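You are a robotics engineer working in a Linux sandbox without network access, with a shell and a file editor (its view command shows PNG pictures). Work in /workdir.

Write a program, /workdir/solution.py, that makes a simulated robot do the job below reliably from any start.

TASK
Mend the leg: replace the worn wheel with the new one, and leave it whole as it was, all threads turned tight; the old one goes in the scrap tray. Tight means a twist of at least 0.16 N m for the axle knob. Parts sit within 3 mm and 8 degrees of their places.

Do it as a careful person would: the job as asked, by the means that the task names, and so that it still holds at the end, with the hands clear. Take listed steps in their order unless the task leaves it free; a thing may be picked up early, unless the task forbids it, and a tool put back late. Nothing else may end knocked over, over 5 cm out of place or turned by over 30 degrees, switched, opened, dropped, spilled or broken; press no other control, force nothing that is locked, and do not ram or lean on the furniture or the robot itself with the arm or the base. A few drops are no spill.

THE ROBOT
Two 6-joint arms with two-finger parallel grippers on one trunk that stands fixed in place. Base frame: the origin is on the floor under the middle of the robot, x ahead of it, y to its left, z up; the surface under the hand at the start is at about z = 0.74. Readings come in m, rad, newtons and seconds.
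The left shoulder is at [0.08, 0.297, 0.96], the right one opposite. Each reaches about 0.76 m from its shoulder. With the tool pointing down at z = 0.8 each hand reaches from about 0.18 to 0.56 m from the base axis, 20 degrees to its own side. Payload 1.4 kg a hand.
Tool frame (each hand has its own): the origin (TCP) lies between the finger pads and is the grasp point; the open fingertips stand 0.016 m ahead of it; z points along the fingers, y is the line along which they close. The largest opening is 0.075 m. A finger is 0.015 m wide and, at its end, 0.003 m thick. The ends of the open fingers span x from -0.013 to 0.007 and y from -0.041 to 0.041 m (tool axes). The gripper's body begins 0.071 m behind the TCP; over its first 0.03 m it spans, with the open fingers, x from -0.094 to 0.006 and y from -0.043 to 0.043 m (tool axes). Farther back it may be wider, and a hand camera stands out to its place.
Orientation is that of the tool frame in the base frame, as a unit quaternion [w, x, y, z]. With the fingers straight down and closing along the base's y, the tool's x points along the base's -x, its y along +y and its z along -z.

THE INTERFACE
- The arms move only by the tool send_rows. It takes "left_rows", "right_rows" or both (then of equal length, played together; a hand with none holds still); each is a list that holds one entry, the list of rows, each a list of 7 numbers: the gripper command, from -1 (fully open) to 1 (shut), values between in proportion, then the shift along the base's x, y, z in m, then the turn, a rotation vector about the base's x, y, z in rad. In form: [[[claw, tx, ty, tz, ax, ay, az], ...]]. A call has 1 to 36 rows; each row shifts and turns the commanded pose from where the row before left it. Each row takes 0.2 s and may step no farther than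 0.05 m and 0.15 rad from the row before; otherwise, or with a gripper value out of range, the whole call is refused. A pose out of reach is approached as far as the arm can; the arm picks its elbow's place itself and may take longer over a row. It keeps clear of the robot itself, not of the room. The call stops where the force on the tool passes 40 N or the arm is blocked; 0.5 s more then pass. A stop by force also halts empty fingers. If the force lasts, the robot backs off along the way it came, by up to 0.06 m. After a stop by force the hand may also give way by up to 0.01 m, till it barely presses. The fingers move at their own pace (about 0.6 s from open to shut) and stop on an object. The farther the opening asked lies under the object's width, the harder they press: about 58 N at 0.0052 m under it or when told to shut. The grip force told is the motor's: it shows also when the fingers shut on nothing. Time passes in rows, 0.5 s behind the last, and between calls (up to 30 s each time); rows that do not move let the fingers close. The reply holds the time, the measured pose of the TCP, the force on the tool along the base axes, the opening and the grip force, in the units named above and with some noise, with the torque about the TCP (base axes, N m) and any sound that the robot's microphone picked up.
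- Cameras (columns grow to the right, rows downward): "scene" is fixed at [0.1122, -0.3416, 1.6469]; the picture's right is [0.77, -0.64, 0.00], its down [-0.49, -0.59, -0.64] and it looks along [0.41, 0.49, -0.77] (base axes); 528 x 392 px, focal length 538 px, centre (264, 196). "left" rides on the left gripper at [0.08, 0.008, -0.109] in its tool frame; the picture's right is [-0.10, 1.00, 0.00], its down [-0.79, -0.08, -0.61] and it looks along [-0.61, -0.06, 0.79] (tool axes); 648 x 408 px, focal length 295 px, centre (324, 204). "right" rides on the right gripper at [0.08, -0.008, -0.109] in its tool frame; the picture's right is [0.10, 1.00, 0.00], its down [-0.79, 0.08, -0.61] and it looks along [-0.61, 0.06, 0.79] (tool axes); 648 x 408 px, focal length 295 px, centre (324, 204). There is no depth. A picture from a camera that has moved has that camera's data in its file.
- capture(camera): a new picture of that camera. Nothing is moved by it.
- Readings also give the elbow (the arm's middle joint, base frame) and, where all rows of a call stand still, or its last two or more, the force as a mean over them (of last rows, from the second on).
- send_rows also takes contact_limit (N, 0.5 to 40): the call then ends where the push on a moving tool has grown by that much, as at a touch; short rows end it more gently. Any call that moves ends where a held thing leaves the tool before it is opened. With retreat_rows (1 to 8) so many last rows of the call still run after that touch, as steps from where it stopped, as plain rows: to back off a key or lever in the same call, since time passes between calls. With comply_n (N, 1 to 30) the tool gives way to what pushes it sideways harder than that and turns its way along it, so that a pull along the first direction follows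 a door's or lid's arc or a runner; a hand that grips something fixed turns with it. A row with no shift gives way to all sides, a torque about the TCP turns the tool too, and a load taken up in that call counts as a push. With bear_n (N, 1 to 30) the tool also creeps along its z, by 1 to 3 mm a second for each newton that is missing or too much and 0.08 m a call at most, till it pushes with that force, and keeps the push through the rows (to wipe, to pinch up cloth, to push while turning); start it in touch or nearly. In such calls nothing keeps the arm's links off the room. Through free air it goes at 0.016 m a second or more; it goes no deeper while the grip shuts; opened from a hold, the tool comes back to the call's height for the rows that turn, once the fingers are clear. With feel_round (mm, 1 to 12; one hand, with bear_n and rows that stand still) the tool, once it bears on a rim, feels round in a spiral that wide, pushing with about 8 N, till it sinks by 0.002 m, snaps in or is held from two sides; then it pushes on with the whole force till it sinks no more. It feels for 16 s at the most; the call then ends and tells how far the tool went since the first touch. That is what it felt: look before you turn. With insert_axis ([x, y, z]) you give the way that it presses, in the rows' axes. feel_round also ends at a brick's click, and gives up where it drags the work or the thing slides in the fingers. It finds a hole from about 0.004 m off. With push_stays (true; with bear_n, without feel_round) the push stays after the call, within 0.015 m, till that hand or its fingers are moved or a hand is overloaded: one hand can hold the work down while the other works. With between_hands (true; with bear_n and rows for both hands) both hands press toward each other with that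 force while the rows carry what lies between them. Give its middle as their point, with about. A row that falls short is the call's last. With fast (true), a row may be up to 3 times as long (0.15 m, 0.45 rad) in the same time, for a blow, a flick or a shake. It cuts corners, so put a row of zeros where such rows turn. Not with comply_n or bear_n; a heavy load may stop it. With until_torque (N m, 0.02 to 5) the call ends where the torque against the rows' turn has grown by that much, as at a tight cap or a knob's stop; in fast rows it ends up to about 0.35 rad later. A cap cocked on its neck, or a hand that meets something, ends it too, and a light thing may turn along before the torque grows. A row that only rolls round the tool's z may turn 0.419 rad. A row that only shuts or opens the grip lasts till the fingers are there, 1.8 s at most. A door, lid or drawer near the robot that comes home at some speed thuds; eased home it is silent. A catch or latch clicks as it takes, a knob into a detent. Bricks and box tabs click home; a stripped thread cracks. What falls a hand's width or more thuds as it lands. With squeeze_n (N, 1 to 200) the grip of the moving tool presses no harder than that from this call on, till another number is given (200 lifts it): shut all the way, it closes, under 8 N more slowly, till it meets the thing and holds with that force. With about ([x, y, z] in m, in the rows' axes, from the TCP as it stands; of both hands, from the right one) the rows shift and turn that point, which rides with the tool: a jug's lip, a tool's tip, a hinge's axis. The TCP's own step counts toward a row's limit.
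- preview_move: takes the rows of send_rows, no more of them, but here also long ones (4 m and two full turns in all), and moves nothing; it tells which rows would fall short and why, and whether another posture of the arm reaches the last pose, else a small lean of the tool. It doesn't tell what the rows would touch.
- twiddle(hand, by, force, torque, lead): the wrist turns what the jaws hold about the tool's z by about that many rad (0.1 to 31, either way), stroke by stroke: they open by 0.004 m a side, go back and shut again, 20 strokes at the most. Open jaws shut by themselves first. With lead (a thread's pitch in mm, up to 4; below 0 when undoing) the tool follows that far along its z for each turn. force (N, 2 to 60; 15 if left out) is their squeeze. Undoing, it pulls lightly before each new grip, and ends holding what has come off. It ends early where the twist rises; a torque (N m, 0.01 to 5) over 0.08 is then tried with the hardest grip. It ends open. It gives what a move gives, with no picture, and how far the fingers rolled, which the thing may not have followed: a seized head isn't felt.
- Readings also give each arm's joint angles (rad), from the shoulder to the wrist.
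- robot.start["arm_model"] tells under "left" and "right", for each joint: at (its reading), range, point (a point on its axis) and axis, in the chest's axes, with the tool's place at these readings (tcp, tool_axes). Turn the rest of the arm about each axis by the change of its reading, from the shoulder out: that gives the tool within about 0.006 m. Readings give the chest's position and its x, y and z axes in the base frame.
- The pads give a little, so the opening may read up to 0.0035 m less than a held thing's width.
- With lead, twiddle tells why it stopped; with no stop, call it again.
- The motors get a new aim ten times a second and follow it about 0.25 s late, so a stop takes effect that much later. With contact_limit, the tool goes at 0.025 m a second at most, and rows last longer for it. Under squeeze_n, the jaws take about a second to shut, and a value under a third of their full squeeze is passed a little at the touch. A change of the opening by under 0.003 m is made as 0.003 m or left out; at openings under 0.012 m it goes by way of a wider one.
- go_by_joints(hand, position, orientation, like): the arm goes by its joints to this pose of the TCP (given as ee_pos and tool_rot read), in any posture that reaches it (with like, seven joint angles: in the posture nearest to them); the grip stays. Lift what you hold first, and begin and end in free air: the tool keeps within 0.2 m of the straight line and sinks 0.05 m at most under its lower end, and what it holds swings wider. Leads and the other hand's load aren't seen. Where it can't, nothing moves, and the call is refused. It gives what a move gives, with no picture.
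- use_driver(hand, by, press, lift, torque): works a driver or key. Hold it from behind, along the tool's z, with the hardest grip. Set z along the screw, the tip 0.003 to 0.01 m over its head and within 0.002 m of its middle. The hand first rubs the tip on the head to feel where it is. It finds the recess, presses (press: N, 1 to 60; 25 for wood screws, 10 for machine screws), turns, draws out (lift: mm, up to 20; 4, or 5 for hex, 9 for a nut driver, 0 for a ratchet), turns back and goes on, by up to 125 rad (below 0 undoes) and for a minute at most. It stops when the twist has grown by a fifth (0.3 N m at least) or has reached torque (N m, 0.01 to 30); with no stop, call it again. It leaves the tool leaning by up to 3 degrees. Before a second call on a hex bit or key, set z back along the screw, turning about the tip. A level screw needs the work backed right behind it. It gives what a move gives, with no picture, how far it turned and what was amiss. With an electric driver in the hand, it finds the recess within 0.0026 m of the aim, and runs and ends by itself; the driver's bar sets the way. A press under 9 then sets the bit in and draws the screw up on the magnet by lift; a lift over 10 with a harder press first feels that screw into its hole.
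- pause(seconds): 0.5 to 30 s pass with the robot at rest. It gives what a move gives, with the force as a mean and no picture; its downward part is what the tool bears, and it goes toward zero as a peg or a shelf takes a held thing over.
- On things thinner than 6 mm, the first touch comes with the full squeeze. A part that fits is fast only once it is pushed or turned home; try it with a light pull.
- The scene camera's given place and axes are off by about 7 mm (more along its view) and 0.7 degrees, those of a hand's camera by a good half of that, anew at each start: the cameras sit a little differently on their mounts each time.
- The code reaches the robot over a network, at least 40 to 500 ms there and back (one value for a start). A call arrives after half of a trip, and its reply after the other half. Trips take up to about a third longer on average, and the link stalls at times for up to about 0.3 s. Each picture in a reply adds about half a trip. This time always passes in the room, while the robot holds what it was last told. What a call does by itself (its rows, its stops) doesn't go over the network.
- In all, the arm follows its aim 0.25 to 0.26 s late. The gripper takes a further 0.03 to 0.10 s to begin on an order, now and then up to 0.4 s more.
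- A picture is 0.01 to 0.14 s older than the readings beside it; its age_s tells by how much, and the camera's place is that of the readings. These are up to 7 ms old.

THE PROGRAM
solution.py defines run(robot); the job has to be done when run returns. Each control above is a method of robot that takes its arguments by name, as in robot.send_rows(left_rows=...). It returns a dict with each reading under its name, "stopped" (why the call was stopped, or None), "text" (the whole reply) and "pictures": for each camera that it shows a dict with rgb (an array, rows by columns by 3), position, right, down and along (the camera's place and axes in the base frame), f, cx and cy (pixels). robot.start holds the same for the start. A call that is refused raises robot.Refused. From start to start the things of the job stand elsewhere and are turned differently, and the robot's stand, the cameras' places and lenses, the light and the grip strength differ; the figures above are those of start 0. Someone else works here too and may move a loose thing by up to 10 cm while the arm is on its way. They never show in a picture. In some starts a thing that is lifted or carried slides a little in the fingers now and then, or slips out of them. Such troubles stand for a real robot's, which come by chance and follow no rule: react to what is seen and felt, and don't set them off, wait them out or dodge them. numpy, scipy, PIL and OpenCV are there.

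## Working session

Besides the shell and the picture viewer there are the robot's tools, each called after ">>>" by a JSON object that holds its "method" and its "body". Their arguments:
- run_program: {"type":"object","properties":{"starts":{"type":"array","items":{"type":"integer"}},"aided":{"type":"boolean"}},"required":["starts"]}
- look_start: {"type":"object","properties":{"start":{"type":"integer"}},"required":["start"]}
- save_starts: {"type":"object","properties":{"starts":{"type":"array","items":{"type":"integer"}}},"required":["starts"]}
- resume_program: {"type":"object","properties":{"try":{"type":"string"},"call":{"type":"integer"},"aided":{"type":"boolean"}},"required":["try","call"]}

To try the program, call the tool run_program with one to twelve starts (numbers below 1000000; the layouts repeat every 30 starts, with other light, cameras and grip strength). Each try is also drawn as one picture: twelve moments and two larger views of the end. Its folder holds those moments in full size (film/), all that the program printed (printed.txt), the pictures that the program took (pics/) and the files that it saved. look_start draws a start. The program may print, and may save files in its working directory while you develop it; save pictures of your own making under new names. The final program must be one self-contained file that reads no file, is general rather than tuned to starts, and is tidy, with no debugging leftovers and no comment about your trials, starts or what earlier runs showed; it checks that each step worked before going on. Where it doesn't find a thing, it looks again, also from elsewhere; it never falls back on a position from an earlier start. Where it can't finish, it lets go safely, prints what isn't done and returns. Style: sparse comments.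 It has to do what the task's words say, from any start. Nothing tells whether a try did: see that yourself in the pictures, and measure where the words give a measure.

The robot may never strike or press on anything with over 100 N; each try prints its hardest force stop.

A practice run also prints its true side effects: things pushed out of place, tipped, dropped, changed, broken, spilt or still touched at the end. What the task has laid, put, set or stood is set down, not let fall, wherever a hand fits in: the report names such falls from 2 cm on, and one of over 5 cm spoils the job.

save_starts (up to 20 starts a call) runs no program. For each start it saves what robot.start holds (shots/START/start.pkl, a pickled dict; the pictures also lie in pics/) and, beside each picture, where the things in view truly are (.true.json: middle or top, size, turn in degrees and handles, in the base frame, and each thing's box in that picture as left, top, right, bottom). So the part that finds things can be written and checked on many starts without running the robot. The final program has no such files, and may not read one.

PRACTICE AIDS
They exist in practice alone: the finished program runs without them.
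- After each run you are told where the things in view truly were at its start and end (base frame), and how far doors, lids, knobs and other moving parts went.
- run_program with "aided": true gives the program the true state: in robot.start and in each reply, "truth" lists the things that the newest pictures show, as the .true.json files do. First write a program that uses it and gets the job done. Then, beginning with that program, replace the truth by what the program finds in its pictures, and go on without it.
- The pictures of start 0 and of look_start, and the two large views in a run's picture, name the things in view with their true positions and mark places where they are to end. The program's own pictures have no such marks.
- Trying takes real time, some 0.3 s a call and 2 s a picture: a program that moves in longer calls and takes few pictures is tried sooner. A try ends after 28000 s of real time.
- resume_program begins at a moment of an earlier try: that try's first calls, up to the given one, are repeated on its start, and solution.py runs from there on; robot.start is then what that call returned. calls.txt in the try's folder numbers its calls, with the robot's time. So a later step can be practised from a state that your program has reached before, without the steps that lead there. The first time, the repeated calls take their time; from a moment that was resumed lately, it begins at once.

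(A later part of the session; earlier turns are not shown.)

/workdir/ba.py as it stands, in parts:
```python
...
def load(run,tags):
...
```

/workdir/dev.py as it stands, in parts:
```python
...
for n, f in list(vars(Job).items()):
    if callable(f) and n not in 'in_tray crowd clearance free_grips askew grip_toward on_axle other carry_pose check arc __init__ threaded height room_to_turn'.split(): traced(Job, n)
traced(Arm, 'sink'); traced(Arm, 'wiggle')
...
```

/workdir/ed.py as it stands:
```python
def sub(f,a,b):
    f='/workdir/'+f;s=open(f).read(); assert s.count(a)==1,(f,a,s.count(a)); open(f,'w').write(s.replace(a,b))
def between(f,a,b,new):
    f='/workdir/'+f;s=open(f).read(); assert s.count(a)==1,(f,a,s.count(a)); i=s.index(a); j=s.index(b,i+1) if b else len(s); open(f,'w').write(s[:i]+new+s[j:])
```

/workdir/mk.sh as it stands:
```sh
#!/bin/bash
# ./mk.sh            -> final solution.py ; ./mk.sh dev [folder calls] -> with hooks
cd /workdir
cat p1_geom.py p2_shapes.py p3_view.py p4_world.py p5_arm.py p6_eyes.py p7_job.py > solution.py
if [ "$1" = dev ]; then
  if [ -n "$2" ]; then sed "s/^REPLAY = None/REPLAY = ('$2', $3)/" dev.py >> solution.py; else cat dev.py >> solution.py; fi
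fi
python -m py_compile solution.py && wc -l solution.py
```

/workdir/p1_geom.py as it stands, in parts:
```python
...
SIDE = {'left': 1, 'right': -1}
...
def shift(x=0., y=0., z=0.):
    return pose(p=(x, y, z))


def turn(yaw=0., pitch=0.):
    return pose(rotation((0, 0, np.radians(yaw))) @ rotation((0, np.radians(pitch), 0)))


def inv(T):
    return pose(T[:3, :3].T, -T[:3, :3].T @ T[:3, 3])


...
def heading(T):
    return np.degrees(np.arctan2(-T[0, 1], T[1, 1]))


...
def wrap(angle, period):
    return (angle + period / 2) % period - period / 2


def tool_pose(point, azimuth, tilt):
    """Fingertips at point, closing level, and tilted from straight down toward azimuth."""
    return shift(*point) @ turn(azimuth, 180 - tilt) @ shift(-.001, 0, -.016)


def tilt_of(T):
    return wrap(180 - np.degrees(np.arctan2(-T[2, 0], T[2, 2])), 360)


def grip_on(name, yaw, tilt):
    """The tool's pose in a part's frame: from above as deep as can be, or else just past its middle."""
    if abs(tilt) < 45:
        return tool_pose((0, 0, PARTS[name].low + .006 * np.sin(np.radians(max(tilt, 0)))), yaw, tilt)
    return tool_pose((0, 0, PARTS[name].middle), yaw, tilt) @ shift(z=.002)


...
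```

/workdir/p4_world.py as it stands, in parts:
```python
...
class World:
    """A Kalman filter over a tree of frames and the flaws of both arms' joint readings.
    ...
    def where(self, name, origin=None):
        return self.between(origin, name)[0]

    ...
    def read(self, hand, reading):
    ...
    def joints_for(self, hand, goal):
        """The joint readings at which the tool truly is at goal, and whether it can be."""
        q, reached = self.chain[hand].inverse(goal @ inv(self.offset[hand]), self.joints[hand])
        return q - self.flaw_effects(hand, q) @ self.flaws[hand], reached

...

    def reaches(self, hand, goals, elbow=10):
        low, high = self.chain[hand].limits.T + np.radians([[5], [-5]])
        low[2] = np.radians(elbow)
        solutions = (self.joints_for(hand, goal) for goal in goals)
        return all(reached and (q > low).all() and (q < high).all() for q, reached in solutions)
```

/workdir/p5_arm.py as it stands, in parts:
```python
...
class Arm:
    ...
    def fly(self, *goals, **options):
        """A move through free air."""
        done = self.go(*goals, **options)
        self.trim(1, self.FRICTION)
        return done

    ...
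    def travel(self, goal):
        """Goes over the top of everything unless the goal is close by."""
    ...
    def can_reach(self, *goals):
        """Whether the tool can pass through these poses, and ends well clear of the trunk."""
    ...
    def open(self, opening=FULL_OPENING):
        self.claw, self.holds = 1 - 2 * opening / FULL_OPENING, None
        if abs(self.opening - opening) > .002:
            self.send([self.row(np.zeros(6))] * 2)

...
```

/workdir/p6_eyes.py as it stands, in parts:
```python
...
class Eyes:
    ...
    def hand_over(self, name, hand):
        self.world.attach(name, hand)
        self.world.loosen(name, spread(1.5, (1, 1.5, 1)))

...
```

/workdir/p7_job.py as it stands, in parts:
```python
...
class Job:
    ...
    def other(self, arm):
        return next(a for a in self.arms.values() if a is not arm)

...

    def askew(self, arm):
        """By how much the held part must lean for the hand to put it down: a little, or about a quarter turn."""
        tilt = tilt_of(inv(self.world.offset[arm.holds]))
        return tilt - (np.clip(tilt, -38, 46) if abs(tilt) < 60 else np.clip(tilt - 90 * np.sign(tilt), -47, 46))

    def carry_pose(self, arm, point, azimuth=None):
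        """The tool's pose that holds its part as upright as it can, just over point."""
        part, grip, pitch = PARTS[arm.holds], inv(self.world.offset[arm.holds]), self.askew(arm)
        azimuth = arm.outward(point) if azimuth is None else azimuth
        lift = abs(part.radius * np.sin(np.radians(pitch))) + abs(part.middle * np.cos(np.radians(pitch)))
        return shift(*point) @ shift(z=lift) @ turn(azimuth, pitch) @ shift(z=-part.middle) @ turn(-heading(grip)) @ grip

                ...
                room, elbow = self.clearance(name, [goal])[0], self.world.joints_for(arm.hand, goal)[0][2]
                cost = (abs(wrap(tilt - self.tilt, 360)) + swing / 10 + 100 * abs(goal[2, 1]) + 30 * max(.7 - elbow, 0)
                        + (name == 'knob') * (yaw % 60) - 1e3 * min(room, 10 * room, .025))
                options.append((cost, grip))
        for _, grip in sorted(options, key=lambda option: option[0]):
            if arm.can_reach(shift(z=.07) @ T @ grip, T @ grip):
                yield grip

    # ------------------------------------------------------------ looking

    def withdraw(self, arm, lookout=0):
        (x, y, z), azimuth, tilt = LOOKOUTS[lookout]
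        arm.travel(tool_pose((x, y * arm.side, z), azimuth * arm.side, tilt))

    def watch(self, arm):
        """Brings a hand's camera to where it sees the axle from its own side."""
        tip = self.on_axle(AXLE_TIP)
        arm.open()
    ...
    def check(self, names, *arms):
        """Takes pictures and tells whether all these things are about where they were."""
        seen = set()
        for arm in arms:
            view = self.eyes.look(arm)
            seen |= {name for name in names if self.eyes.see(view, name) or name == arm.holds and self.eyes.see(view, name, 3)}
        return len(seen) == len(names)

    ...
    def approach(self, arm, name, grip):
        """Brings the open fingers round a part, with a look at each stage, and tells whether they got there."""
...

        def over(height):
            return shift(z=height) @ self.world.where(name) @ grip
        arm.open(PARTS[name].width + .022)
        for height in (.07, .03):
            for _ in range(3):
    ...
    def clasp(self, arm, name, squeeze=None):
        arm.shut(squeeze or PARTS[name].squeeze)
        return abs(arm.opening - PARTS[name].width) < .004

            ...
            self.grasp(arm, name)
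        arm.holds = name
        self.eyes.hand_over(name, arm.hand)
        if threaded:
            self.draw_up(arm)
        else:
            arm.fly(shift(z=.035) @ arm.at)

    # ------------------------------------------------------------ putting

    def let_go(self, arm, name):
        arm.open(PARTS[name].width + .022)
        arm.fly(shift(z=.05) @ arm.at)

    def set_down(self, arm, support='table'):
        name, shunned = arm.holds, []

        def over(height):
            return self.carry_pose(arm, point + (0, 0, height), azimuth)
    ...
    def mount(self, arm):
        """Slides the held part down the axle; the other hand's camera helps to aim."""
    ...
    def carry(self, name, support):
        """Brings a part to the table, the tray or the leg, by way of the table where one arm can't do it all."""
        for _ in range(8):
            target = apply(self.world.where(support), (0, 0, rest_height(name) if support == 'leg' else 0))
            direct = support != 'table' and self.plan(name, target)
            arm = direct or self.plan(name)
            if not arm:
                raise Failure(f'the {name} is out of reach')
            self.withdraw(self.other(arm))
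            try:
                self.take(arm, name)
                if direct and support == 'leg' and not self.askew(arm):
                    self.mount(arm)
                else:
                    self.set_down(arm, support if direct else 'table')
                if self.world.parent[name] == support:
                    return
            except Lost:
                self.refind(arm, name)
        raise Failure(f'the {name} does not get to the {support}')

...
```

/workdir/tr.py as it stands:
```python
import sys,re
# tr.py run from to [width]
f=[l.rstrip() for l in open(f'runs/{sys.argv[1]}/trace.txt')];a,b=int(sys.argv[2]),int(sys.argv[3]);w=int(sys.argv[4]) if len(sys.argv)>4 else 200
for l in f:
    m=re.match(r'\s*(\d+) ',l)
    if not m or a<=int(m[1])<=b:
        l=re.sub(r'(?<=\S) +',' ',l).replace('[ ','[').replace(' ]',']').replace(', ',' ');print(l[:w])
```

```bash
cd /workdir && python tr.py 026_start40 150 270 230
```

```text
150 r t270 n1 at [299.2 -160.2 769.7] az30.0 lag [0.1 0.4 -0.7] [-0.2 -0.2 -0.2] f [-1.3 0.3 0.0] [-0.05 0.0 -0.01] w30.6
151 r t271 n1 at [298.5 -160.5 765.6] az30.0 lag [-0.6 0.2 -0.7] [-0.2 -0.1 -0.2] f [-1.3 -0.2 0.8] [0.0 0.08 0.0] w30.6
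152 r t272 n1 at [299.3 -160.4 763.8] az30.0 lag [0.2 0.3 1.4] [-0.2 -0.2 -0.2] f [-0.9 -0.5 3.7] [0.04 0.0 0.0] w30.4
153 r t272 n1 at [299.6 -160.1 763.6] az30.1 lag [0.5 0.6 5.3] [-0. -0.3 -0.2] f [-1.3 -0.5 8.0] [0.13 0.01 -0.03] w30.0
154 r t273 n1 at [299.7 -160.2 763.6] az30.1 lag [0.6 0.5 9.3] [0.1 -0.2 -0.2] f [-2.3 0.1 11.3] [0.0 -0.1 -0.01] w30.0
155 r t274 n1 at [299.7 -160.2 763.7] az30.1 lag [0.6 0.5 2.3] [0.1 -0.2 -0.2] f [1.0 0.4 3.3] [-0.01 -0.05 -0.02] w30.0
156 see r knob 0.57/53 innov [-0.1 0.2 0.3] [0.4 -0.1 2.1] | in leg [109.2 -157.2 -0.1] lean 0.4 yaw 4.6 inhand [3.1 -0. 23.5] | true [291. -164. 740.] tilt 0 yaw -85.0 est [300.1 -159.4 740.4] -87.5
156 let_go right knob
157 r t275 n2 at [298.7 -160.6 761.5] az30.1 lag [-0.5 0.3 0.1] [0.1 -0.3 -0.2] f [-0.3 0.3 0.2] [-0.02 -0.01 0.02] w52.1
158 r t276 n3 at [297.3 -161.3 807.8] az29.6 lag [-1.3 -0.9 -3.7] [-0. 0.3 -0.5] f [0.5 -0.4 -0.2] [0.01 0.01 0.02] w52.1
160 see r knob 0.65/62 innov [-0.1 0.1 0.5] [0.1 0. 3.] | in leg [109.2 -157.2 -0.2] lean 0.1 yaw 7.3 | true [291. -164. 740.] tilt 0 yaw -85.0 est [300.1 -159.3 740.4] -84.8
160 carry cover table
160 plan cover
160 -> right 12 66
160 withdraw left
161 l t279 n1 at [298.7 250.7 1016.2] az-9.7 lag [1.7 -0.6 0.5] [-0.3 -0.5 0.1] f [0.3 0.2 -0.1] [-0.02 -0.02 0.01] w75.0
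161 take right cover
161 grasp right cover
161 approach right cover [0.001 -0.002 0.018]
162 r t280 n2 at [297.4 -160.8 808.7] az29.7 lag [-1.3 0.2 -2.6] [-0. 0.2 -0.2] f [0.5 -0.3 -0.9] [0.0 -0.01 0.0] w60.0
163 r t282 n5 at [296.9 -161.1 914.8] az29.6 lag [-0.5 -0.4 -3.2] [-0.1 0.1 -0.1] f [-1.8 -1.1 -1.0] [0.05 0.0 0.01] w60.0
164 r t286 n17 at [459.3 -59. 925.2] az30.8 lag [-0.4 -1. -0.4] [0.1 -0.4 -0.4] f [-2.3 -1.5 0.2] [0.01 0.02 0.04] w60.0
166 see r leg 0.66/374 innov [-0.3 -0.3 0.1] [-0. -0.1 -0.2] | true [454. 7. 803.] tilt 0 yaw -93.0 est [461.3 -56. 740.3] -92.1
166 see r cover 0.68/78 innov [-0.1 -0. 0.1] [0.1 0.1 0.2] | in leg [-0. -0. 97.] lean 0.0 yaw -0.1 | true [451. -60. 836.] tilt 0 yaw -93.0 est [461.4 -55.9 837.3] -92.1
167 r t289 n2 at [459.9 -57.3 886.9] az31.0 lag [0.6 -0.3 1.3] [0.2 -0.3 -0.2] f [-1.7 -1.8 -0.7] [0.03 0.01 -0.01] w60.0
169 see r leg 0.64/380 innov [-0.2 -0.8 0.] [-0.1 -0.1 -0.1] | true [454. 7. 803.] tilt 0 yaw -93.0 est [461.4 -55.8 740.4] -92.0
169 see r cover 0.70/75 innov [-0.1 -0. 0.] [0.2 0.1 3.1] | in leg [-0. -0. 97.] lean 0.0 yaw 2.0 | true [451. -60. 836.] tilt 0 yaw -93.0 est [461.5 -55.8 837.4] -90.0
170 r t293 n1 at [461. -57.9 858.2] az33.0 lag [1.7 -1.1 2.6] [-0. -0.4 -0.4] f [0.1 -0.1 0.5] [-0.03 0.02 0.02] w60.0 {'contact_limit': 9}
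172 see r leg 0.61/332 innov [0.4 0.3 -0.4] [-0. 0. -0.2] | true [454. 7. 803.] tilt 0 yaw -93.0 est [461.3 -55.9 740.4] -92.1
172 see r cover 0.67/72 innov [0.1 0. 0.] [0.1 0.1 -5.1] | in leg [-0. -0. 97.] lean 0.0 yaw 0.8 | true [451. -60. 836.] tilt 0 yaw -93.0 est [461.5 -55.9 837.4] -91.3
173 r t296 n1 at [459.5 -57.3 856.3] az32.1 lag [0. -0.2 0.7] [0.1 -0.3 0.] f [2.3 1.0 0.2] [-0.01 -0.01 -0.01] w60.0
173 clasp right cover
174 r t298 n3 at [458.7 -57.6 853.3] az32.0 lag [-0.7 -0.7 -2.2] [-0. 0.1 -0.1] f [0.7 1.3 0.2] [0.0 0.01 0.01] w39.0 {'squeeze_n': 30}
174 draw_up right
175 r t300 n3 at [457. -58.6 896.1] az32.1 lag [-1.6 -0.9 -8.] [-0.2 0.4 0.1] f [-1.7 -2.2 -1.7] [0.02 -0.04 0.04] w39.0 {'contact_limit': 10}
177 see r leg 0.60/296 innov [0. -0.2 0.5] [0. -0. -0.1] | true [454. 7. 803.] tilt 0 yaw -93.0 est [461.3 -55.9 740.4] -92.1
177 see r cover 0.65/66 innov [-0.2 0.3 -1.] [-0.5 -0.4 0.1] | in leg [1.3 -2. 139.5] lean 1.1 yaw 0.9 inhand [0.1 0. 16.9] | true [449. -61. 880.] tilt 0 yaw -93.0 est [459.5 -57.1 879.8] -91.2
177 set_down right table
177 free_spot right []
179 r t304 n1 at [455.8 -59.5 914.6] az32.2 lag [-0.8 -0.9 -3.3] [-0.2 0.4 0.] f [-1.7 -0.8 -1.5] [0.01 0.02 0.0] w39.0
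180 r t307 n11 at [276.5 -23.4 918.2] az51.6 lag [-1.1 -0.5 0.2] [-0.1 0.1 -0.1] f [0.6 0.9 0.4] [-0.01 0.0 -0.02] w39.0
181 >> ['stopped in row 6 (right hand): the held thing left the tool; the commanded pose is now the measured one']
181 refind right cover
182 r t311 n2 at [275.6 -22. 803.5] az51.9 lag [0. -0.3 0.] [-0. -0. 0.1] f [0.0 0.1 0.6] [0.0 0.01 0.0] w75.0
183 r t312 n6 at [275.8 -22.7 914.2] az52.0 lag [0.7 -1. -3.7] [-0.2 0.2 -0.] f [0.6 0.3 -0.4] [0.04 0.0 0.01] w75.0
183 withdraw left
183 watch right
184 r t315 n12 at [389.4 -218.9 970.3] az66.5 lag [-0.3 -0.4 0.3] [-0.2 0.1 0.1] f [-1.3 0.9 -1.0] [0.02 -0.01 -0.05] w75.0
186 MISS r cover 0.28/21 innov [-0.1 -1. -24.3] [-0. 0. -0.]
186 locate cover right left
186 withdraw right 0
187 r t320 n12 at [297.2 -250.2 1013.8] az9.8 lag [0.2 1.2 -1.8] [0.2 0.2 0.] f [-0.6 0.9 -1.0] [-0.01 -0.05 0.04] w75.0
189 MISS r cover
189 see r cover 0.80/52 | in leg [-3.4 -190.6 12.2] lean 179.5 yaw 92.1 | true [268. -23. 899.] tilt 0 yaw -73.0 est [270.9 -45.6 752.8] -0.0
189 withdraw right
189 plan cover
189 -> right 8 66
189 withdraw left
189 take right cover
189 grasp right cover
190 >> right hand would fall short: row 1 2 3 (row 1: the arm would meet the robot's body; short by 0.039 m and 0.314 rad; no clear posture reaches the last pose from here)
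191 >> right hand would fall short: row 1 2 3 (row 1: the arm would meet the robot's body; short by 0.062 m and 0.541 rad; no clear posture reaches the last pose from here)
192 >> right hand would fall short: row 1 2 3 (row 1: the arm would meet the robot's body; short by 0.003 m and 0.017 rad; no clear posture reaches the last pose from here; it does with the tool turned by [-0.087 0.175 -0.157] rad
193 >> right hand would fall short: row 1 2 3 (row 1: the arm would meet the robot's body; short by 0.038 m and 0.297 rad; no clear posture reaches the last pose from here)
194 >> right hand would fall short: row 1 2 3 (row 1: the arm would meet the robot's body; short by 0.056 m and 0.489 rad; no clear posture reaches the last pose from here)
195 >> right hand would fall short: row 3 (row 3: the arm would meet the robot's body; short by 0.012 m and 0.0 rad; no clear posture reaches the last pose from here; it does with the tool turned by [-0.07 0.227 0.105] rad about t
196 >> right hand would fall short: row 1 2 3 (row 1: the arm would meet the robot's body; short by 0.016 m and 0.035 rad; no clear posture reaches the last pose from here; it does with the tool turned by [-0.017 0.471 0.209] rad 
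197 approach right cover [0.001 0.008 -0.007]
198 r t336 n2 at [297.4 -250. 1014.3] az9.9 lag [0.4 1.3 -1.3] [-0.2 0. 0.1] f [-0.4 0.0 -0.4] [-0.03 -0.03 0.01] w59.9
199 r t339 n20 at [274.8 -82.7 935.8] az81.2 lag [3.7 -45.9 16.3] [8.7 -6.3 -17.7] f [-1.1 -2.8 -0.7] [0.04 0.01 0.05] w59.9
200 r t341 n6 at [273.2 -41.4 834.4] az97.9 lag [3.4 -3.7 4.7] [1.8 -1.5 -1.6] f [-0.4 -0.6 0.0] [-0.02 0.05 -0.01] w59.9
202 see r cover 0.73/39 innov [1.2 4.2 -6.9] [1. 1.1 -0.] | in leg [-4.8 -192.1 16.8] lean 179.8 yaw 92.1 | true [268. -23. 899.] tilt 0 yaw -73.0 est [268.4 -44.1 757.4] -0.0
203 r t344 n2 at [270.9 -39.6 797.9] az98.0 lag [3.6 -3.5 3.6] [1.5 -1.8 -1.5] f [-1.3 -2.0 1.2] [-0.04 0.03 0.0] w59.9
205 see r cover 0.79/39 innov [0.3 0.7 -1.9] [0.5 -0.1 -0.] | in leg [-4.9 -192.5 17.9] lean 179.6 yaw 92.1 | true [268. -23. 899.] tilt 0 yaw -73.0 est [268.1 -43.9 758.2] -0.0
206 r t347 n1 at [270.4 -39.1 767.6] az98.2 lag [3.5 -3.2 2.4] [1.7 -1.8 -1.3] f [-0.9 -0.6 -0.1] [0.01 0.03 -0.02] w59.9 {'contact_limit': 9}
208 see r cover 0.75/36 innov [-0.3 0.4 -0.6] [0.4 -0. -0.] | in leg [-4.8 -192.5 18.2] lean 179.5 yaw 92.1 | true [268. -23. 899.] tilt 0 yaw -73.0 est [268.2 -43.8 758.3] -0.0
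209 r t350 n1 at [268.7 -36.6 765.7] az99.2 lag [1.8 -0.8 0.7] [0.5 -0.6 -0.4] f [1.9 0.0 0.3] [-0.01 -0.03 0.01] w59.9
210 r t351 n1 at [268.3 -36.4 765.9] az99.2 lag [1.4 -0.5 1.] [0.3 -0.3 -0.4] f [1.2 2.1 -0.7] [-0.04 -0.03 -0.04] w59.9
211 r t352 n1 at [266.1 -36.5 765.2] az99.6 lag [-0.7 -0.5 0.4] [-0.1 -0. -0.] f [0.7 -2.5 0.1] [-0.01 0.03 -0.03] w59.9
211 clasp right cover
212 r t353 n3 at [265.7 -36.4 764.8] az99.7 lag [-1.1 -0.4 -0.] [0. 0.1 0.1] f [0.3 0.6 0.1] [0.01 0.0 0.0] w38.8 {'squeeze_n': 30}
213 r t354 n1 at [264.8 -38.4 796.3] az99.8 lag [-0.8 -1.9 -3.6] [-0.3 0.1 0.1] f [-0.6 -2.3 0.3] [0.02 -0.01 0.0] w39.1
213 set_down right table
213 free_spot right []
215 r t356 n6 at [264.7 -38.7 865.2] az100.0 lag [0.3 0.2 -53.] [-0.1 0. 0.1] f [0.0 -0.6 0.3] [-0.03 0.01 0.0] w38.8
216 r t361 n18 at [289.8 -25.8 921.2] az50.2 lag [-2. -0.3 -1.2] [-0.5 0.1 0.5] f [1.5 1.1 0.7] [0.02 0.05 0.01] w38.8
217 r t362 n5 at [291.8 -27.3 814.8] az49.6 lag [-1.1 -0.8 -0.5] [0. -0.1 0.1] f [0.2 1.1 -0.2] [-0.05 0.05 -0.02] w38.8
219 see r cover 0.78/33 innov [1.3 0.5 0.7] [2.3 -1.5 -0.] | in leg [-26.5 -166.7 66.7] lean 104.9 yaw 18.3 inhand [2.5 -0. 9.7] | true [292. -21. 796.] tilt 104 yaw -42.0 est [294.9 -23.2 806.8] -74.1
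220 r t366 n3 at [290.8 -28.9 782.3] az50.4 lag [-2.4 -1.3 0.4] [-0.1 -0. -0.] f [0.7 0.4 0.8] [-0.02 0.06 -0.03] w38.8 {'contact_limit': 9}
220 sink [0.294 -0.028 0.758]
221 r t367 n1 at [291.1 -29.1 778.1] az50.4 lag [-2.3 -1.3 -0.1] [-0.1 -0. 0.] f [1.1 -0.4 0.3] [-0.05 0.02 0.01] w38.8
222 r t368 n1 at [290.6 -29.7 773.2] az50.4 lag [-2.8 -1.9 -1.] [-0.2 0.1 -0.] f [-0.2 0.7 -0.8] [-0.02 0.01 0.0] w38.8
223 r t368 n1 at [292. -28.6 771.2] az50.4 lag [-1.4 -0.8 1.] [0. -0.1 0.] f [-0.7 -1.5 0.4] [-0.04 0.04 0.0] w38.8
224 r t369 n1 at [294.6 -26. 770.9] az50.3 lag [1.2 1.8 4.4] [0.8 -0.8 -0.1] f [-2.0 -0.5 5.4] [-0.06 0.04 0.02] w38.6
225 r t370 n1 at [298.5 -23.2 769.7] az50.2 lag [5.1 4.7 7.1] [1.4 -1.6 -0.2] f [-2.0 -1.2 3.7] [-0.01 -0.02 -0.03] w38.6
226 r t371 n1 at [295.9 -25.5 770.1] az50.3 lag [2.6 2.5 0.6] [0.8 -0.8 -0.1] f [0.1 0.0 -1.3] [0.04 -0.03 0.02] w38.6
227 see r cover 0.47/21 innov [-0.1 -0.2 0.5] [1.7 -0.1 -0.] | in leg [-28.4 -162.4 22.] lean 104.6 yaw 18.0 inhand [2.6 -0.1 9.9] | true [298. -20. 750.] tilt 124 yaw -44.0 est [299.1 -21.4 762.1] -74.5
227 let_go right cover
228 r t372 n2 at [292.7 -29.6 758.1] az50.5 lag [-0.8 -0.2 -1.9] [-0.1 -0.5 0.1] f [-0.9 -0.9 -0.4] [0.0 -0.03 0.01] w60.4
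229 r t374 n4 at [291. -31.8 805.6] az50.5 lag [-1.4 -2. -3.1] [-0.2 0. 0.1] f [0.4 -0.8 -1.1] [0.02 -0.03 0.0] w60.4
229 refind right cover
230 r t374 n2 at [291.6 -32.2 805.6] az50.4 lag [-0.9 -2.3 -3.1] [-0.3 -0.2 -0.] f [-0.3 -0.1 0.2] [0.01 0.03 0.01] w75.0
231 r t376 n5 at [290.4 -34.3 914.4] az50.5 lag [-0.9 -1.9 -4.] [-0.2 -0.1 0.1] f [-0.2 -0.7 -0.9] [0.06 -0.08 -0.05] w75.0
231 withdraw left
231 locate cover right left
231 withdraw right 0
232 r t379 n11 at [295.3 -251.6 1014.1] az10.2 lag [-1.7 -1.7 -2.] [-0.1 -0.2 0.1] f [-0.8 -0.1 -0.7] [0.02 -0.05 -0.01] w75.0
234 MISS r cover
234 see r cover 0.79/47 | in leg [-42.1 -150.4 11.7] lean 179.6 yaw 91.9 | true [305. -11. 740.] tilt 180 yaw -54.0 est [313.4 -7.7 754.] -0.0
234 withdraw right
234 plan cover
234 -> right 8 66
234 withdraw left
234 take right cover
234 grasp right cover
235 >> right hand would fall short: row 3 (row 3: the arm would meet the robot's body; short by 0.006 m and 0.0 rad; no clear posture reaches the last pose from here; it does with the tool turned by [0.052 0.227 -0.14] rad about t
236 approach right cover [0.006 0.007 -0.006]
237 r t392 n2 at [295.6 -251.7 1015.] az10.4 lag [-1.4 -1.7 -1.1] [-0.1 -0.3 0.3] f [0.2 -0.8 0.0] [-0.04 0.0 0.02] w60.0
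238 r t398 n25 at [306.8 -3.4 917.] az130.5 lag [-1.7 -1.6 -1.] [0.2 0.2 -0.2] f [0.0 -1.8 -0.4] [-0.02 0.02 -0.04] w60.0
239 r t399 n4 at [306. 0.4 830.4] az130.8 lag [-1.5 1.2 0.6] [0.6 0.2 -0.1] f [0.3 0.9 0.7] [0.02 -0.01 0.02] w60.0
241 see r cover 0.78/34 innov [0.2 2. -4.7] [0.8 0.5 -0.] | in leg [-42.9 -150.8 14.5] lean 179.7 yaw 91.9 | true [305. -11. 740.] tilt 180 yaw -54.0 est [312.8 -6.7 756.9] -0.0
242 r t402 n2 at [305.5 -0.2 794.2] az130.8 lag [-1.3 -0.4 1.5] [0.2 0.4 -0.1] f [-0.8 -2.3 1.2] [-0.02 -0.03 -0.01] w60.0
244 see r cover 0.77/34 innov [-0.1 0.2 -1.4] [0.1 -0. -0.] | in leg [-42.9 -150.9 15.4] lean 179.8 yaw 91.9 | true [305. -11. 740.] tilt 180 yaw -54.0 est [312.8 -6.8 757.7] -0.0
245 r t406 n1 at [305.4 0.7 764.] az130.8 lag [-1.3 0.4 0.4] [0.2 0.4 -0.1] f [-0.2 2.1 0.5] [0.0 0.0 0.0] w60.0 {'contact_limit': 9}
247 see r cover 0.78/34 innov [-0.3 -0.3 -0.2] [0.1 0. -0.] | in leg [-42.7 -150.7 15.6] lean 179.8 yaw 91.9 | true [305. -11. 740.] tilt 180 yaw -54.0 est [312.9 -6.9 758.] -0.0
248 r t408 n1 at [306.5 0.4 764.3] az131.0 lag [-0.4 0.4 0.6] [0.1 -0.1 0.1] f [-0.2 0.4 1.0] [-0.01 0.01 -0.03] w60.0
248 clasp right cover
249 r t410 n3 at [307. -0.2 763.3] az131.2 lag [0.2 -0.3 -0.4] [0. -0.2 0.2] f [-0.5 0.0 -0.3] [0.02 -0.03 0.03] w37.6 {'squeeze_n': 30}
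250 r t411 n1 at [306.3 -2. 794.6] az131.3 lag [-0.8 -1.3 -3.7] [-0.2 -0. 0.1] f [-0.2 1.0 -1.0] [0.07 -0.01 0.02] w37.6
250 set_down right table
250 free_spot right []
252 r t417 n22 at [292.1 -7.3 815.] az51.8 lag [-1. -0.7 -2.3] [-0.7 0.2 0.4] f [0.0 0.7 0.0] [0.01 0.0 -0.03] w37.6
254 see r cover 0.77/28 innov [0. -0.3 1.3] [-0.5 0.3 0.] | in leg [-45.8 -169. 63.1] lean 98.1 yaw -27.0 inhand [3.7 0.1 10.4] | true [291. -3. 798.] tilt 98 yaw -148.0 est [294.9 -3.3 805.6] -118.9
255 r t421 n2 at [292.9 -8.3 784.9] az51.5 lag [-0.9 -0.7 0.1] [-0.2 -0.1 0.1] f [0.6 0.6 0.8] [-0.07 0.02 -0.05] w37.6 {'contact_limit': 9}
255 sink [0.294 -0.008 0.761]
256 r t422 n1 at [292.5 -9.7 780.1] az51.5 lag [-1.4 -1.9 -0.7] [-0.3 0.1 0.1] f [0.2 0.6 -0.3] [-0.05 0.0 0.03] w37.6
257 r t422 n1 at [292.1 -9.9 775.9] az51.5 lag [-2.3 -1.8 -0.9] [-0.6 0.1 0.2] f [0.7 0.0 0.7] [-0.02 0.06 0.03] w37.6
258 r t423 n1 at [292.3 -9.9 771.9] az51.5 lag [-1.3 -2.5 -1.] [-0.4 0.1 0.1] f [-2.1 -0.7 0.2] [-0.04 0.05 0.0] w37.6
259 r t424 n1 at [292.2 -10. 768.1] az51.4 lag [-2. -2.3 -0.8] [-0.6 0.2 0.1] f [-0.4 -1.2 0.0] [-0.02 -0.01 -0.03] w37.6
260 r t425 n1 at [293.2 -8. 765.9] az51.5 lag [-1. -0.4 0.9] [-0.1 -0.1 0.2] f [-0.8 -0.4 0.7] [-0.04 -0.01 0.02] w37.6
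261 r t425 n1 at [295.3 -5.8 765.4] az51.3 lag [0.8 1.9 4.3] [0.4 -0.6 0.] f [-1.8 -1.0 2.9] [-0.04 0.0 0.0] w37.6
262 r t426 n1 at [296.8 -3.4 765.] az51.4 lag [2.4 4. 7.7] [1.2 -1.2 0.1] f [-1.1 -2.1 4.7] [0.0 0.01 0.01] w37.6
263 r t427 n1 at [295.9 -4.7 765.5] az51.4 lag [2.2 3. 1.5] [0.8 -0.9 0.1] f [1.2 0.3 -1.2] [0.04 0.01 0.05] w37.6
264 see r cover 0.76/27 innov [0.1 0. 0.2] [0.4 -0.8 -0.] | in leg [-48.8 -164.8 14.1] lean 96.5 yaw -29.3 inhand [3.6 0.1 10.5] | true [299. 3. 753.] tilt 97 yaw -147.0 est [299.1 -0.4 756.5] -121.2
264 let_go right cover
265 r t428 n2 at [294.6 -6.3 758.2] az51.5 lag [0.4 0.8 -0.7] [0.1 -0.4 0.1] f [-1.0 -0.1 -1.0] [0.03 -0.02 0.0] w59.7
266 r t430 n4 at [292.7 -8.6 803.9] az51.4 lag [-1.9 -1.5 -4.4] [-0.4 -0.1 -0.] f [2.3 1.4 -1.5] [0.05 -0.05 0.0] w59.7
266 refind right cover
267 r t431 n2 at [293.1 -8.2 805.] az51.5 lag [-1.4 -1.4 -3.1] [-0.5 0.1 0.] f [0.7 0.3 -0.2] [0.02 -0.03 0.0] w74.7
268 r t432 n5 at [292.4 -10.4 915.] az51.6 lag [0. -2.3 -3.1] [-0.3 -0. 0.] f [-1.3 -0.6 -1.0] [0.03 -0.08 -0.06] w74.7
268 withdraw left
269 l t433 n1 at [298.7 250.7 1016.3] az-9.6 lag [1.8 0. 0.6] [-0.2 -0.2 0.4] f [1.1 -0.1 1.0] [0.01 0.04 0.03] w75.0
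269 locate cover right left
269 withdraw right 0
270 r t436 n12 at [295.6 -249.7 1014.3] az10.3 lag [-1.3 0.4 -1.4] [-0.3 0.3 0.3] f [-1.8 -1.4 -1.9] [0.04 0.02 0.03] w74.7
```

```bash
cd /workdir && cat > /tmp/reach.py <<'E'
import pickle,sys
exec(''.join(open(f'/workdir/p{i}').read() for i in ('1_geom.py','2_shapes.py','3_view.py','4_world.py')))
np.set_printoptions(suppress=True,precision=0,linewidth=200)
st=pickle.load(open('/workdir/shots/0/start.pkl','rb'));W=World(st)
for h,s in SIDE.items(): W.joints[h]=W.joints_for(h,tool_pose((.3,.25*s,1.),-10*s,15))[0]
def marg(h,T):
    q,ok=W.joints_for(h,T);lo,hi=W.chain[h].limits.T
    return (np.degrees(np.minimum(q-lo,hi-q).min()) if ok else -99),np.degrees(q)
for P in ((.36,0,1.03),(.40,0,1.03),(.40,0,1.08)):
 for tilt in (115,140,180,220,245):
  held=grip_on('cover',0,wrap(tilt,360));R=[]
  for yaw,roll,side in product((0,-25,25),range(0,360,45),(-90,90)):
    T=shift(*P)@turn(yaw+90,90)@turn(roll);g=grip_on('cover',side,10)
    a,qa=marg('right',T@held);b,qb=marg('left',T@g);c,_=marg('left',T@shift(z=.07)@g)
    R.append((round(min(a,b,c)),yaw,roll,side,qa,qb))
  R.sort(key=lambda r:-r[0]);print(P,tilt,sum(r[0]>5 for r in R),R[0], [r[:4] for r in R if r[1]==0][:2])
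E
python /tmp/reach.py
```

```text
(0.36, 0, 1.03) 115 3 (11, 25, 315, -90, array([ 48.,  -7., 115.,  23.,  82., -74.]), array([ 29.,   2., 153., -73.,  61.,  49.])) [(8, 0, 0, -90), (-4, 0, 0, 90)]
(0.36, 0, 1.03) 140 3 (15, 0, 0, -90, array([ 33.,  10.,  88.,  48.,  50., -45.]), array([ 20.,  15., 136., -61.,  30.,  90.])) [(15, 0, 0, -90), (-4, 0, 0, 90)]
(0.36, 0, 1.03) 180 1 (15, 0, 0, -90, array([ 23.,   6., 134., -50.,  23.,  -0.]), array([ 20.,  15., 136., -61.,  30.,  90.])) [(15, 0, 0, -90), (-3, 0, 45, -90)]
(0.36, 0, 1.03) 220 4 (11, 25, 135, 90, array([ 22.,   7., 115.,  15.,  38.,  87.]), array([ 29.,   2., 153., -73.,  61.,  49.])) [(-4, 0, 225, 90), (-6, 0, 135, 90)]
(0.36, 0, 1.03) 245 2 (11, 25, 135, 90, array([ 31.,  -5., 118.,  20.,  70.,  95.]), array([ 29.,   2., 153., -73.,  61.,  49.])) [(-6, 0, 135, 90), (-7, 0, 180, -90)]
(0.4, 0, 1.03) 115 2 (13, 25, 315, -90, array([ 43.,  -1., 109.,  23.,  78., -77.]), array([ 25.,   9., 145., -72.,  57.,  50.])) [(-2, 0, 0, -90), (-4, 0, 315, -90)]
(0.4, 0, 1.03) 140 3 (15, 0, 0, -90, array([ 30.,  19.,  77.,  53.,  48., -48.]), array([ 17.,  21., 127., -58.,  27.,  90.])) [(15, 0, 0, -90), (-4, 0, 315, -90)]
(0.4, 0, 1.03) 180 1 (15, 0, 0, -90, array([ 20.,  13., 125., -48.,  20.,  -0.]), array([ 17.,  21., 127., -58.,  27.,  90.])) [(15, 0, 0, -90), (-2, 0, 45, -90)]
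(0.4, 0, 1.03) 220 2 (13, 25, 135, 90, array([ 20.,  15., 105.,  20.,  36.,  84.]), array([ 25.,   9., 145., -72.,  57.,  50.])) [(-4, 0, 135, 90), (-4, 0, 180, 90)]
(0.4, 0, 1.03) 245 2 (13, 25, 135, 90, array([ 28.,   3., 110.,  21.,  67.,  92.]), array([ 25.,   9., 145., -72.,  57.,  50.])) [(-3, 0, 180, 90), (-4, 0, 135, 90)]
(0.4, 0, 1.08) 115 3 (25, 25, 315, -90, array([ 43.,  -1.,  97.,  35.,  78., -77.]), array([ 25.,  -1., 140., -57.,  57.,  50.])) [(8, 0, 315, -90), (-25, 0, 270, -90)]
(0.4, 0, 1.08) 140 4 (25, 25, 315, -90, array([ 29.,   1., 100.,  31.,  43., -86.]), array([ 25.,  -1., 140., -57.,  57.,  50.])) [(15, 0, 0, -90), (8, 0, 315, -90)]
(0.4, 0, 1.08) 180 2 (15, 0, 0, -90, array([ 20.,   8., 119., -36.,  20.,  -0.]), array([ 17.,  14., 122., -46.,  27.,  90.])) [(15, 0, 0, -90), (8, 0, 315, -90)]
(0.4, 0, 1.08) 220 3 (25, 25, 135, 90, array([20., 13., 96., 31., 36., 84.]), array([ 25.,  -1., 140., -57.,  57.,  50.])) [(7, 0, 135, 90), (-4, 0, 180, 90)]
(0.4, 0, 1.08) 245 2 (25, 25, 135, 90, array([ 28.,   2., 100.,  33.,  67.,  92.]), array([ 25.,  -1., 140., -57.,  57.,  50.])) [(2, 0, 135, 90), (-3, 0, 180, 90)]
```

```bash
cd /workdir && cat > /tmp/reach2.py <<'E'
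exec(open('/tmp/reach.py').read().split('for P in')[0])
import time
for P in ((.33,0,1.08),(.38,0,1.1),(.38,0,1.16)):
 B={}
 for yaw,roll,side,tt in product((0,-15,15,30),range(0,360,30),(-90,90),(-20,10,35)):
    T=shift(*P)@turn(yaw+90,90)@turn(roll);g=grip_on('cover',side,tt)
    b,qb=marg('left',T@g)
    if b>5: B[yaw,roll,side,tt]=(min(b,marg('left',T@shift(z=.07)@g)[0]),qb,T)
 for tilt in (115,140,160,180,200,220,245):
  held=grip_on('cover',0,wrap(tilt,360));R=[]
  for k,(b,qb,T) in B.items():
    a,qa=marg('right',T@held)
    R.append((round(min(a,b)),*k,qa,qb))
  R.sort(key=lambda r:-r[0]);print(P,tilt,sum(r[0]>5 for r in R),R[0], [r[:5] for r in R if r[4]==10][:1])
E
time python /tmp/reach2.py
```

```text
(0.33, 0, 1.08) 115 15 (39, 30, 300, -90, -20, array([ 53., -20., 125.,  13.,  85., -79.]), array([ 30., -14., 122.,   4.,  52.,  18.])) [(20, 15, 330, -90, 10)]
(0.33, 0, 1.08) 140 29 (31, 30, 300, -90, -20, array([ 35., -18., 127.,   9.,  44., -87.]), array([ 30., -14., 122.,   4.,  52.,  18.])) [(20, 15, 330, -90, 10)]
(0.33, 0, 1.08) 160 34 (27, -15, 0, -90, 35, array([ 34., -13., 117.,  12.,  52., -17.]), array([ 23.,  -6., 144., -48.,  43.,  90.])) [(21, 15, 0, -90, 10)]
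(0.33, 0, 1.08) 180 24 (27, -15, 0, -90, 35, array([ 30., -15., 140., -35.,  45.,  -0.]), array([ 23.,  -6., 144., -48.,  43.,  90.])) [(16, 0, 0, -90, 10)]
(0.33, 0, 1.08) 200 28 (25, 15, 90, 90, -20, array([ 22.,   4., 134., -48.,  27.,  90.]), array([ 33., -14., 118.,  13.,  51., -17.])) [(19, 15, 120, 90, 10)]
(0.33, 0, 1.08) 220 18 (32, 30, 120, 90, -20, array([ 23.,  -2., 120.,   7.,  34.,  84.]), array([ 30., -14., 122.,   4.,  52.,  18.])) [(19, 15, 120, 90, 10)]
(0.33, 0, 1.08) 245 13 (26, 30, 120, 90, -20, array([ 33., -17., 126.,  10.,  67.,  92.]), array([ 30., -14., 122.,   4.,  52.,  18.])) [(17, 15, 90, 90, 10)]
(0.38, 0, 1.1) 115 17 (35, 30, 300, -90, -20, array([ 44., -13., 115.,  16.,  78., -83.]), array([ 26.,  -5., 109.,   9.,  48.,  15.])) [(27, 15, 330, -90, 10)]
(0.38, 0, 1.1) 140 24 (32, 15, 330, -90, 10, array([ 33.,   3.,  88.,  45.,  51., -70.]), array([ 22.,  -2., 135., -51.,  46.,  65.])) [(32, 15, 330, -90, 10)]
(0.38, 0, 1.1) 160 35 (28, 0, 0, -90, 35, array([ 25.,   6.,  91.,  33.,  32., -36.]), array([ 26.,  -7., 140., -43.,  61.,  90.])) [(26, 15, 300, -90, 10)]
(0.38, 0, 1.1) 180 17 (25, -15, 0, -90, 35, array([ 25.,  -6., 128., -32.,  40.,  -0.]), array([ 20.,   2., 132., -43.,  40.,  90.])) [(15, 0, 0, -90, 10)]
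(0.38, 0, 1.1) 200 26 (22, 0, 60, 90, -20, array([ 22.,   7., 133., -66.,  40.,  73.]), array([ 28.,  -7., 111.,  13.,  42., -52.])) [(22, 15, 120, 90, 10)]
(0.38, 0, 1.1) 220 21 (30, 30, 120, 90, -20, array([ 20.,   7., 104.,  16.,  32.,  81.]), array([ 26.,  -5., 109.,   9.,  48.,  15.])) [(23, 15, 120, 90, 10)]
(0.38, 0, 1.1) 245 15 (29, 30, 120, 90, -20, array([ 28.,  -7., 114.,  14.,  63.,  89.]), array([ 26.,  -5., 109.,   9.,  48.,  15.])) [(23, 30, 150, 90, 10)]
(0.38, 0, 1.16) 115 17 (35, 30, 300, -90, -20, array([ 44., -11.,  99.,  29.,  78., -83.]), array([26., -3., 94., 23., 48., 15.])) [(34, 30, 300, -90, 10)]
(0.38, 0, 1.16) 140 22 (30, 15, 300, -90, 10, array([ 37., -13., 106.,  19.,  60., -78.]), array([ 23.,  -7., 127., -42.,  43.,  40.])) [(30, 15, 300, -90, 10)]
(0.38, 0, 1.16) 160 32 (28, 0, 0, -90, 35, array([ 25.,   9.,  73.,  48.,  32., -36.]), array([ 26., -13., 130., -27.,  61.,  90.])) [(28, 15, 300, -90, 10)]
(0.38, 0, 1.16) 180 19 (25, -15, 0, -90, 35, array([ 25.,  -9., 116., -17.,  40.,  -0.]), array([ 20.,  -4., 122., -28.,  40.,  90.])) [(15, 0, 0, -90, 10)]
(0.38, 0, 1.16) 200 30 (29, 0, 60, 90, -20, array([ 22.,   0., 125., -51.,  40.,  73.]), array([ 28.,  -6.,  96.,  27.,  42., -52.])) [(22, 15, 90, 90, 10)]
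(0.38, 0, 1.16) 220 22 (30, 30, 120, 90, -20, array([20.,  7., 91., 29., 32., 81.]), array([26., -3., 94., 23., 48., 15.])) [(30, 30, 120, 90, 10)]
(0.38, 0, 1.16) 245 17 (29, 30, 120, 90, -20, array([28., -6., 99., 28., 63., 89.]), array([26., -3., 94., 23., 48., 15.])) [(29, 30, 120, 90, 10)]
real	0m10.301s
user	0m10.405s
sys	0m0.044s
```

```bash
cd /workdir && cp p*.py old/ && python - <<'E'
from ed import *
between('p4_world.py','    def reaches(self, hand, goals, elbow=10):',None,'''    def leeway(self, hand, goal, elbow=10):
        """How far all joints stay within their safe ranges at goal, in rad."""
        low, high = self.chain[hand].limits.T + np.radians([[5], [-5]])
        low[2] = np.radians(elbow)
        q, reached = self.joints_for(hand, goal)
        return min(*q - low, *high - q) if reached else -1

    def reaches(self, hand, goals, elbow=10):
        return all(self.leeway(hand, goal, elbow) > 0 for goal in goals)


''')
between('p7_job.py','    def askew(self, arm):','    def carry_pose','''    def grip_tilt(self, arm):
        return tilt_of(inv(self.world.offset[arm.holds]))

    def askew(self, arm):
        """By how much the held part must lean for the hand to put it down."""
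        tilt = self.grip_tilt(arm)
        return 0 if -33 < tilt < 48 else tilt - 30 * np.sign(tilt)

''')
sub('p7_job.py','''    # ------------------------------------------------------------ looking
''','''    def meetings(self, giver, taker):
        """Poses of the held part in mid-air, and grips by which the other hand can take it there from its top."""
        held, options = inv(self.world.offset[giver.holds]), []
        for yaw, roll, side, tilt in product((75, 90, 105, 120), range(0, 360, 30), (-90, 90), (10, 30)):
            T = shift(.38, 0, 1.1) @ turn(yaw * taker.side, 90) @ turn(roll - heading(held))
            grip = grip_on(giver.holds, heading(held) + side, tilt)
            if (leeway := self.world.leeway(giver.hand, T @ held)) > 0:
                options.append((min(leeway, self.world.leeway(taker.hand, T @ grip)), T, grip))
        for _, T, grip in sorted(options, key=lambda option: -option[0])[:8]:
            if giver.can_reach(T @ held) and taker.can_reach(T @ shift(z=.07) @ grip, T @ grip):
                yield T, grip

    # ------------------------------------------------------------ looking
''')
sub('p7_job.py','''        def over(height):
            return shift(z=height) @ self.world.where(name) @ grip
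''','''        def over(height):
            T = self.world.where(name)
            return (T @ shift(z=height) if self.world.parent[name] in SIDE else shift(z=height) @ T) @ grip
''')
sub('p7_job.py','''    # ------------------------------------------------------------ putting
''','''    def turn_over(self, giver):
        """Passes a part that is held upside down to the other hand, and returns the arm that then has it."""
        name, taker = giver.holds, self.other(giver)
        for T, grip in islice(self.meetings(giver, taker), 3):
            giver.travel(T @ inv(self.world.offset[name]))
            self.check([name], giver)
            with suppress(Lost):
                if self.approach(taker, name, grip) and self.clasp(taker, name):
                    self.eyes.hand_over(name, taker.hand)
                    giver.open()
                    taker.holds = name
                    giver.fly(giver.at @ shift(z=-.06))
                    self.withdraw(giver)
                    return taker
            taker.open()
            taker.fly(taker.at @ shift(z=-.05))
            self.withdraw(taker)
        return giver

    # ------------------------------------------------------------ putting
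''')
sub('p7_job.py','''                if direct and support == 'leg' and not self.askew(arm):
                    self.mount(arm)
                else:
                    self.set_down(arm, support if direct else 'table')
''','''                if abs(self.grip_tilt(arm)) > 110:
                    arm = self.turn_over(arm)
                    self.set_down(arm)
                elif not direct or self.askew(arm):
                    self.set_down(arm)
                elif support == 'leg':
                    self.mount(arm)
                else:
                    self.set_down(arm, support)
''')
E
sed -i "s/free_grips askew/free_grips meetings grip_tilt askew/" dev.py
cat > extra.py <<'E'
def tighten(self): raise Done
Job.tighten = tighten
E
./mk.sh dev 026_start51 347
```

```text
1563 solution.py
```

>>> {"method": "resume_program", "body": {"try": "026_start51", "call": 347, "aided": true}}

```text
start 51: the program ran to its end; ended at 775 s after 94 calls; force stops 0; side effects: none; picture: runs/027_start51/film.png
truly, at the start (base frame, m): clamped rollator leg middle [0.492, -0.027, 0.803], turned -92.0 degrees; new wheel middle [0.506, 0.231, 0.76], turned -101.0 degrees; hub cover middle [0.49, -0.095, 0.844], turned -92.0 degrees; axle knob middle [0.49, -0.095, 0.862], turned -92.0 degrees; worn wheel middle [0.49, -0.095, 0.817], turned -92.0 degrees; leg scrap top [0.53, -0.301, 0.744], turned -88.0 degrees; scrap tray middle [0.53, -0.301, 0.754], turned -88.0 degrees
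truly, at the end (base frame, m): clamped rollator leg middle [0.492, -0.027, 0.803], turned -92.0 degrees; new wheel middle [0.49, -0.095, 0.817], turned -145.0 degrees; hub cover middle [0.49, -0.094, 0.844], turned 63.0 degrees; axle knob middle [0.307, -0.043, 0.749], turned -72.0 degrees; worn wheel middle [0.523, -0.305, 0.764], turned -118.0 degrees; leg scrap top [0.53, -0.301, 0.744], turned -88.0 degrees; scrap tray middle [0.53, -0.301, 0.754], turned -88.0 degrees; rollator leg leaflet middle [0.81, -0.068, 0.873], turned -107.0 degrees
calls 441 pics 83 misses 9
```

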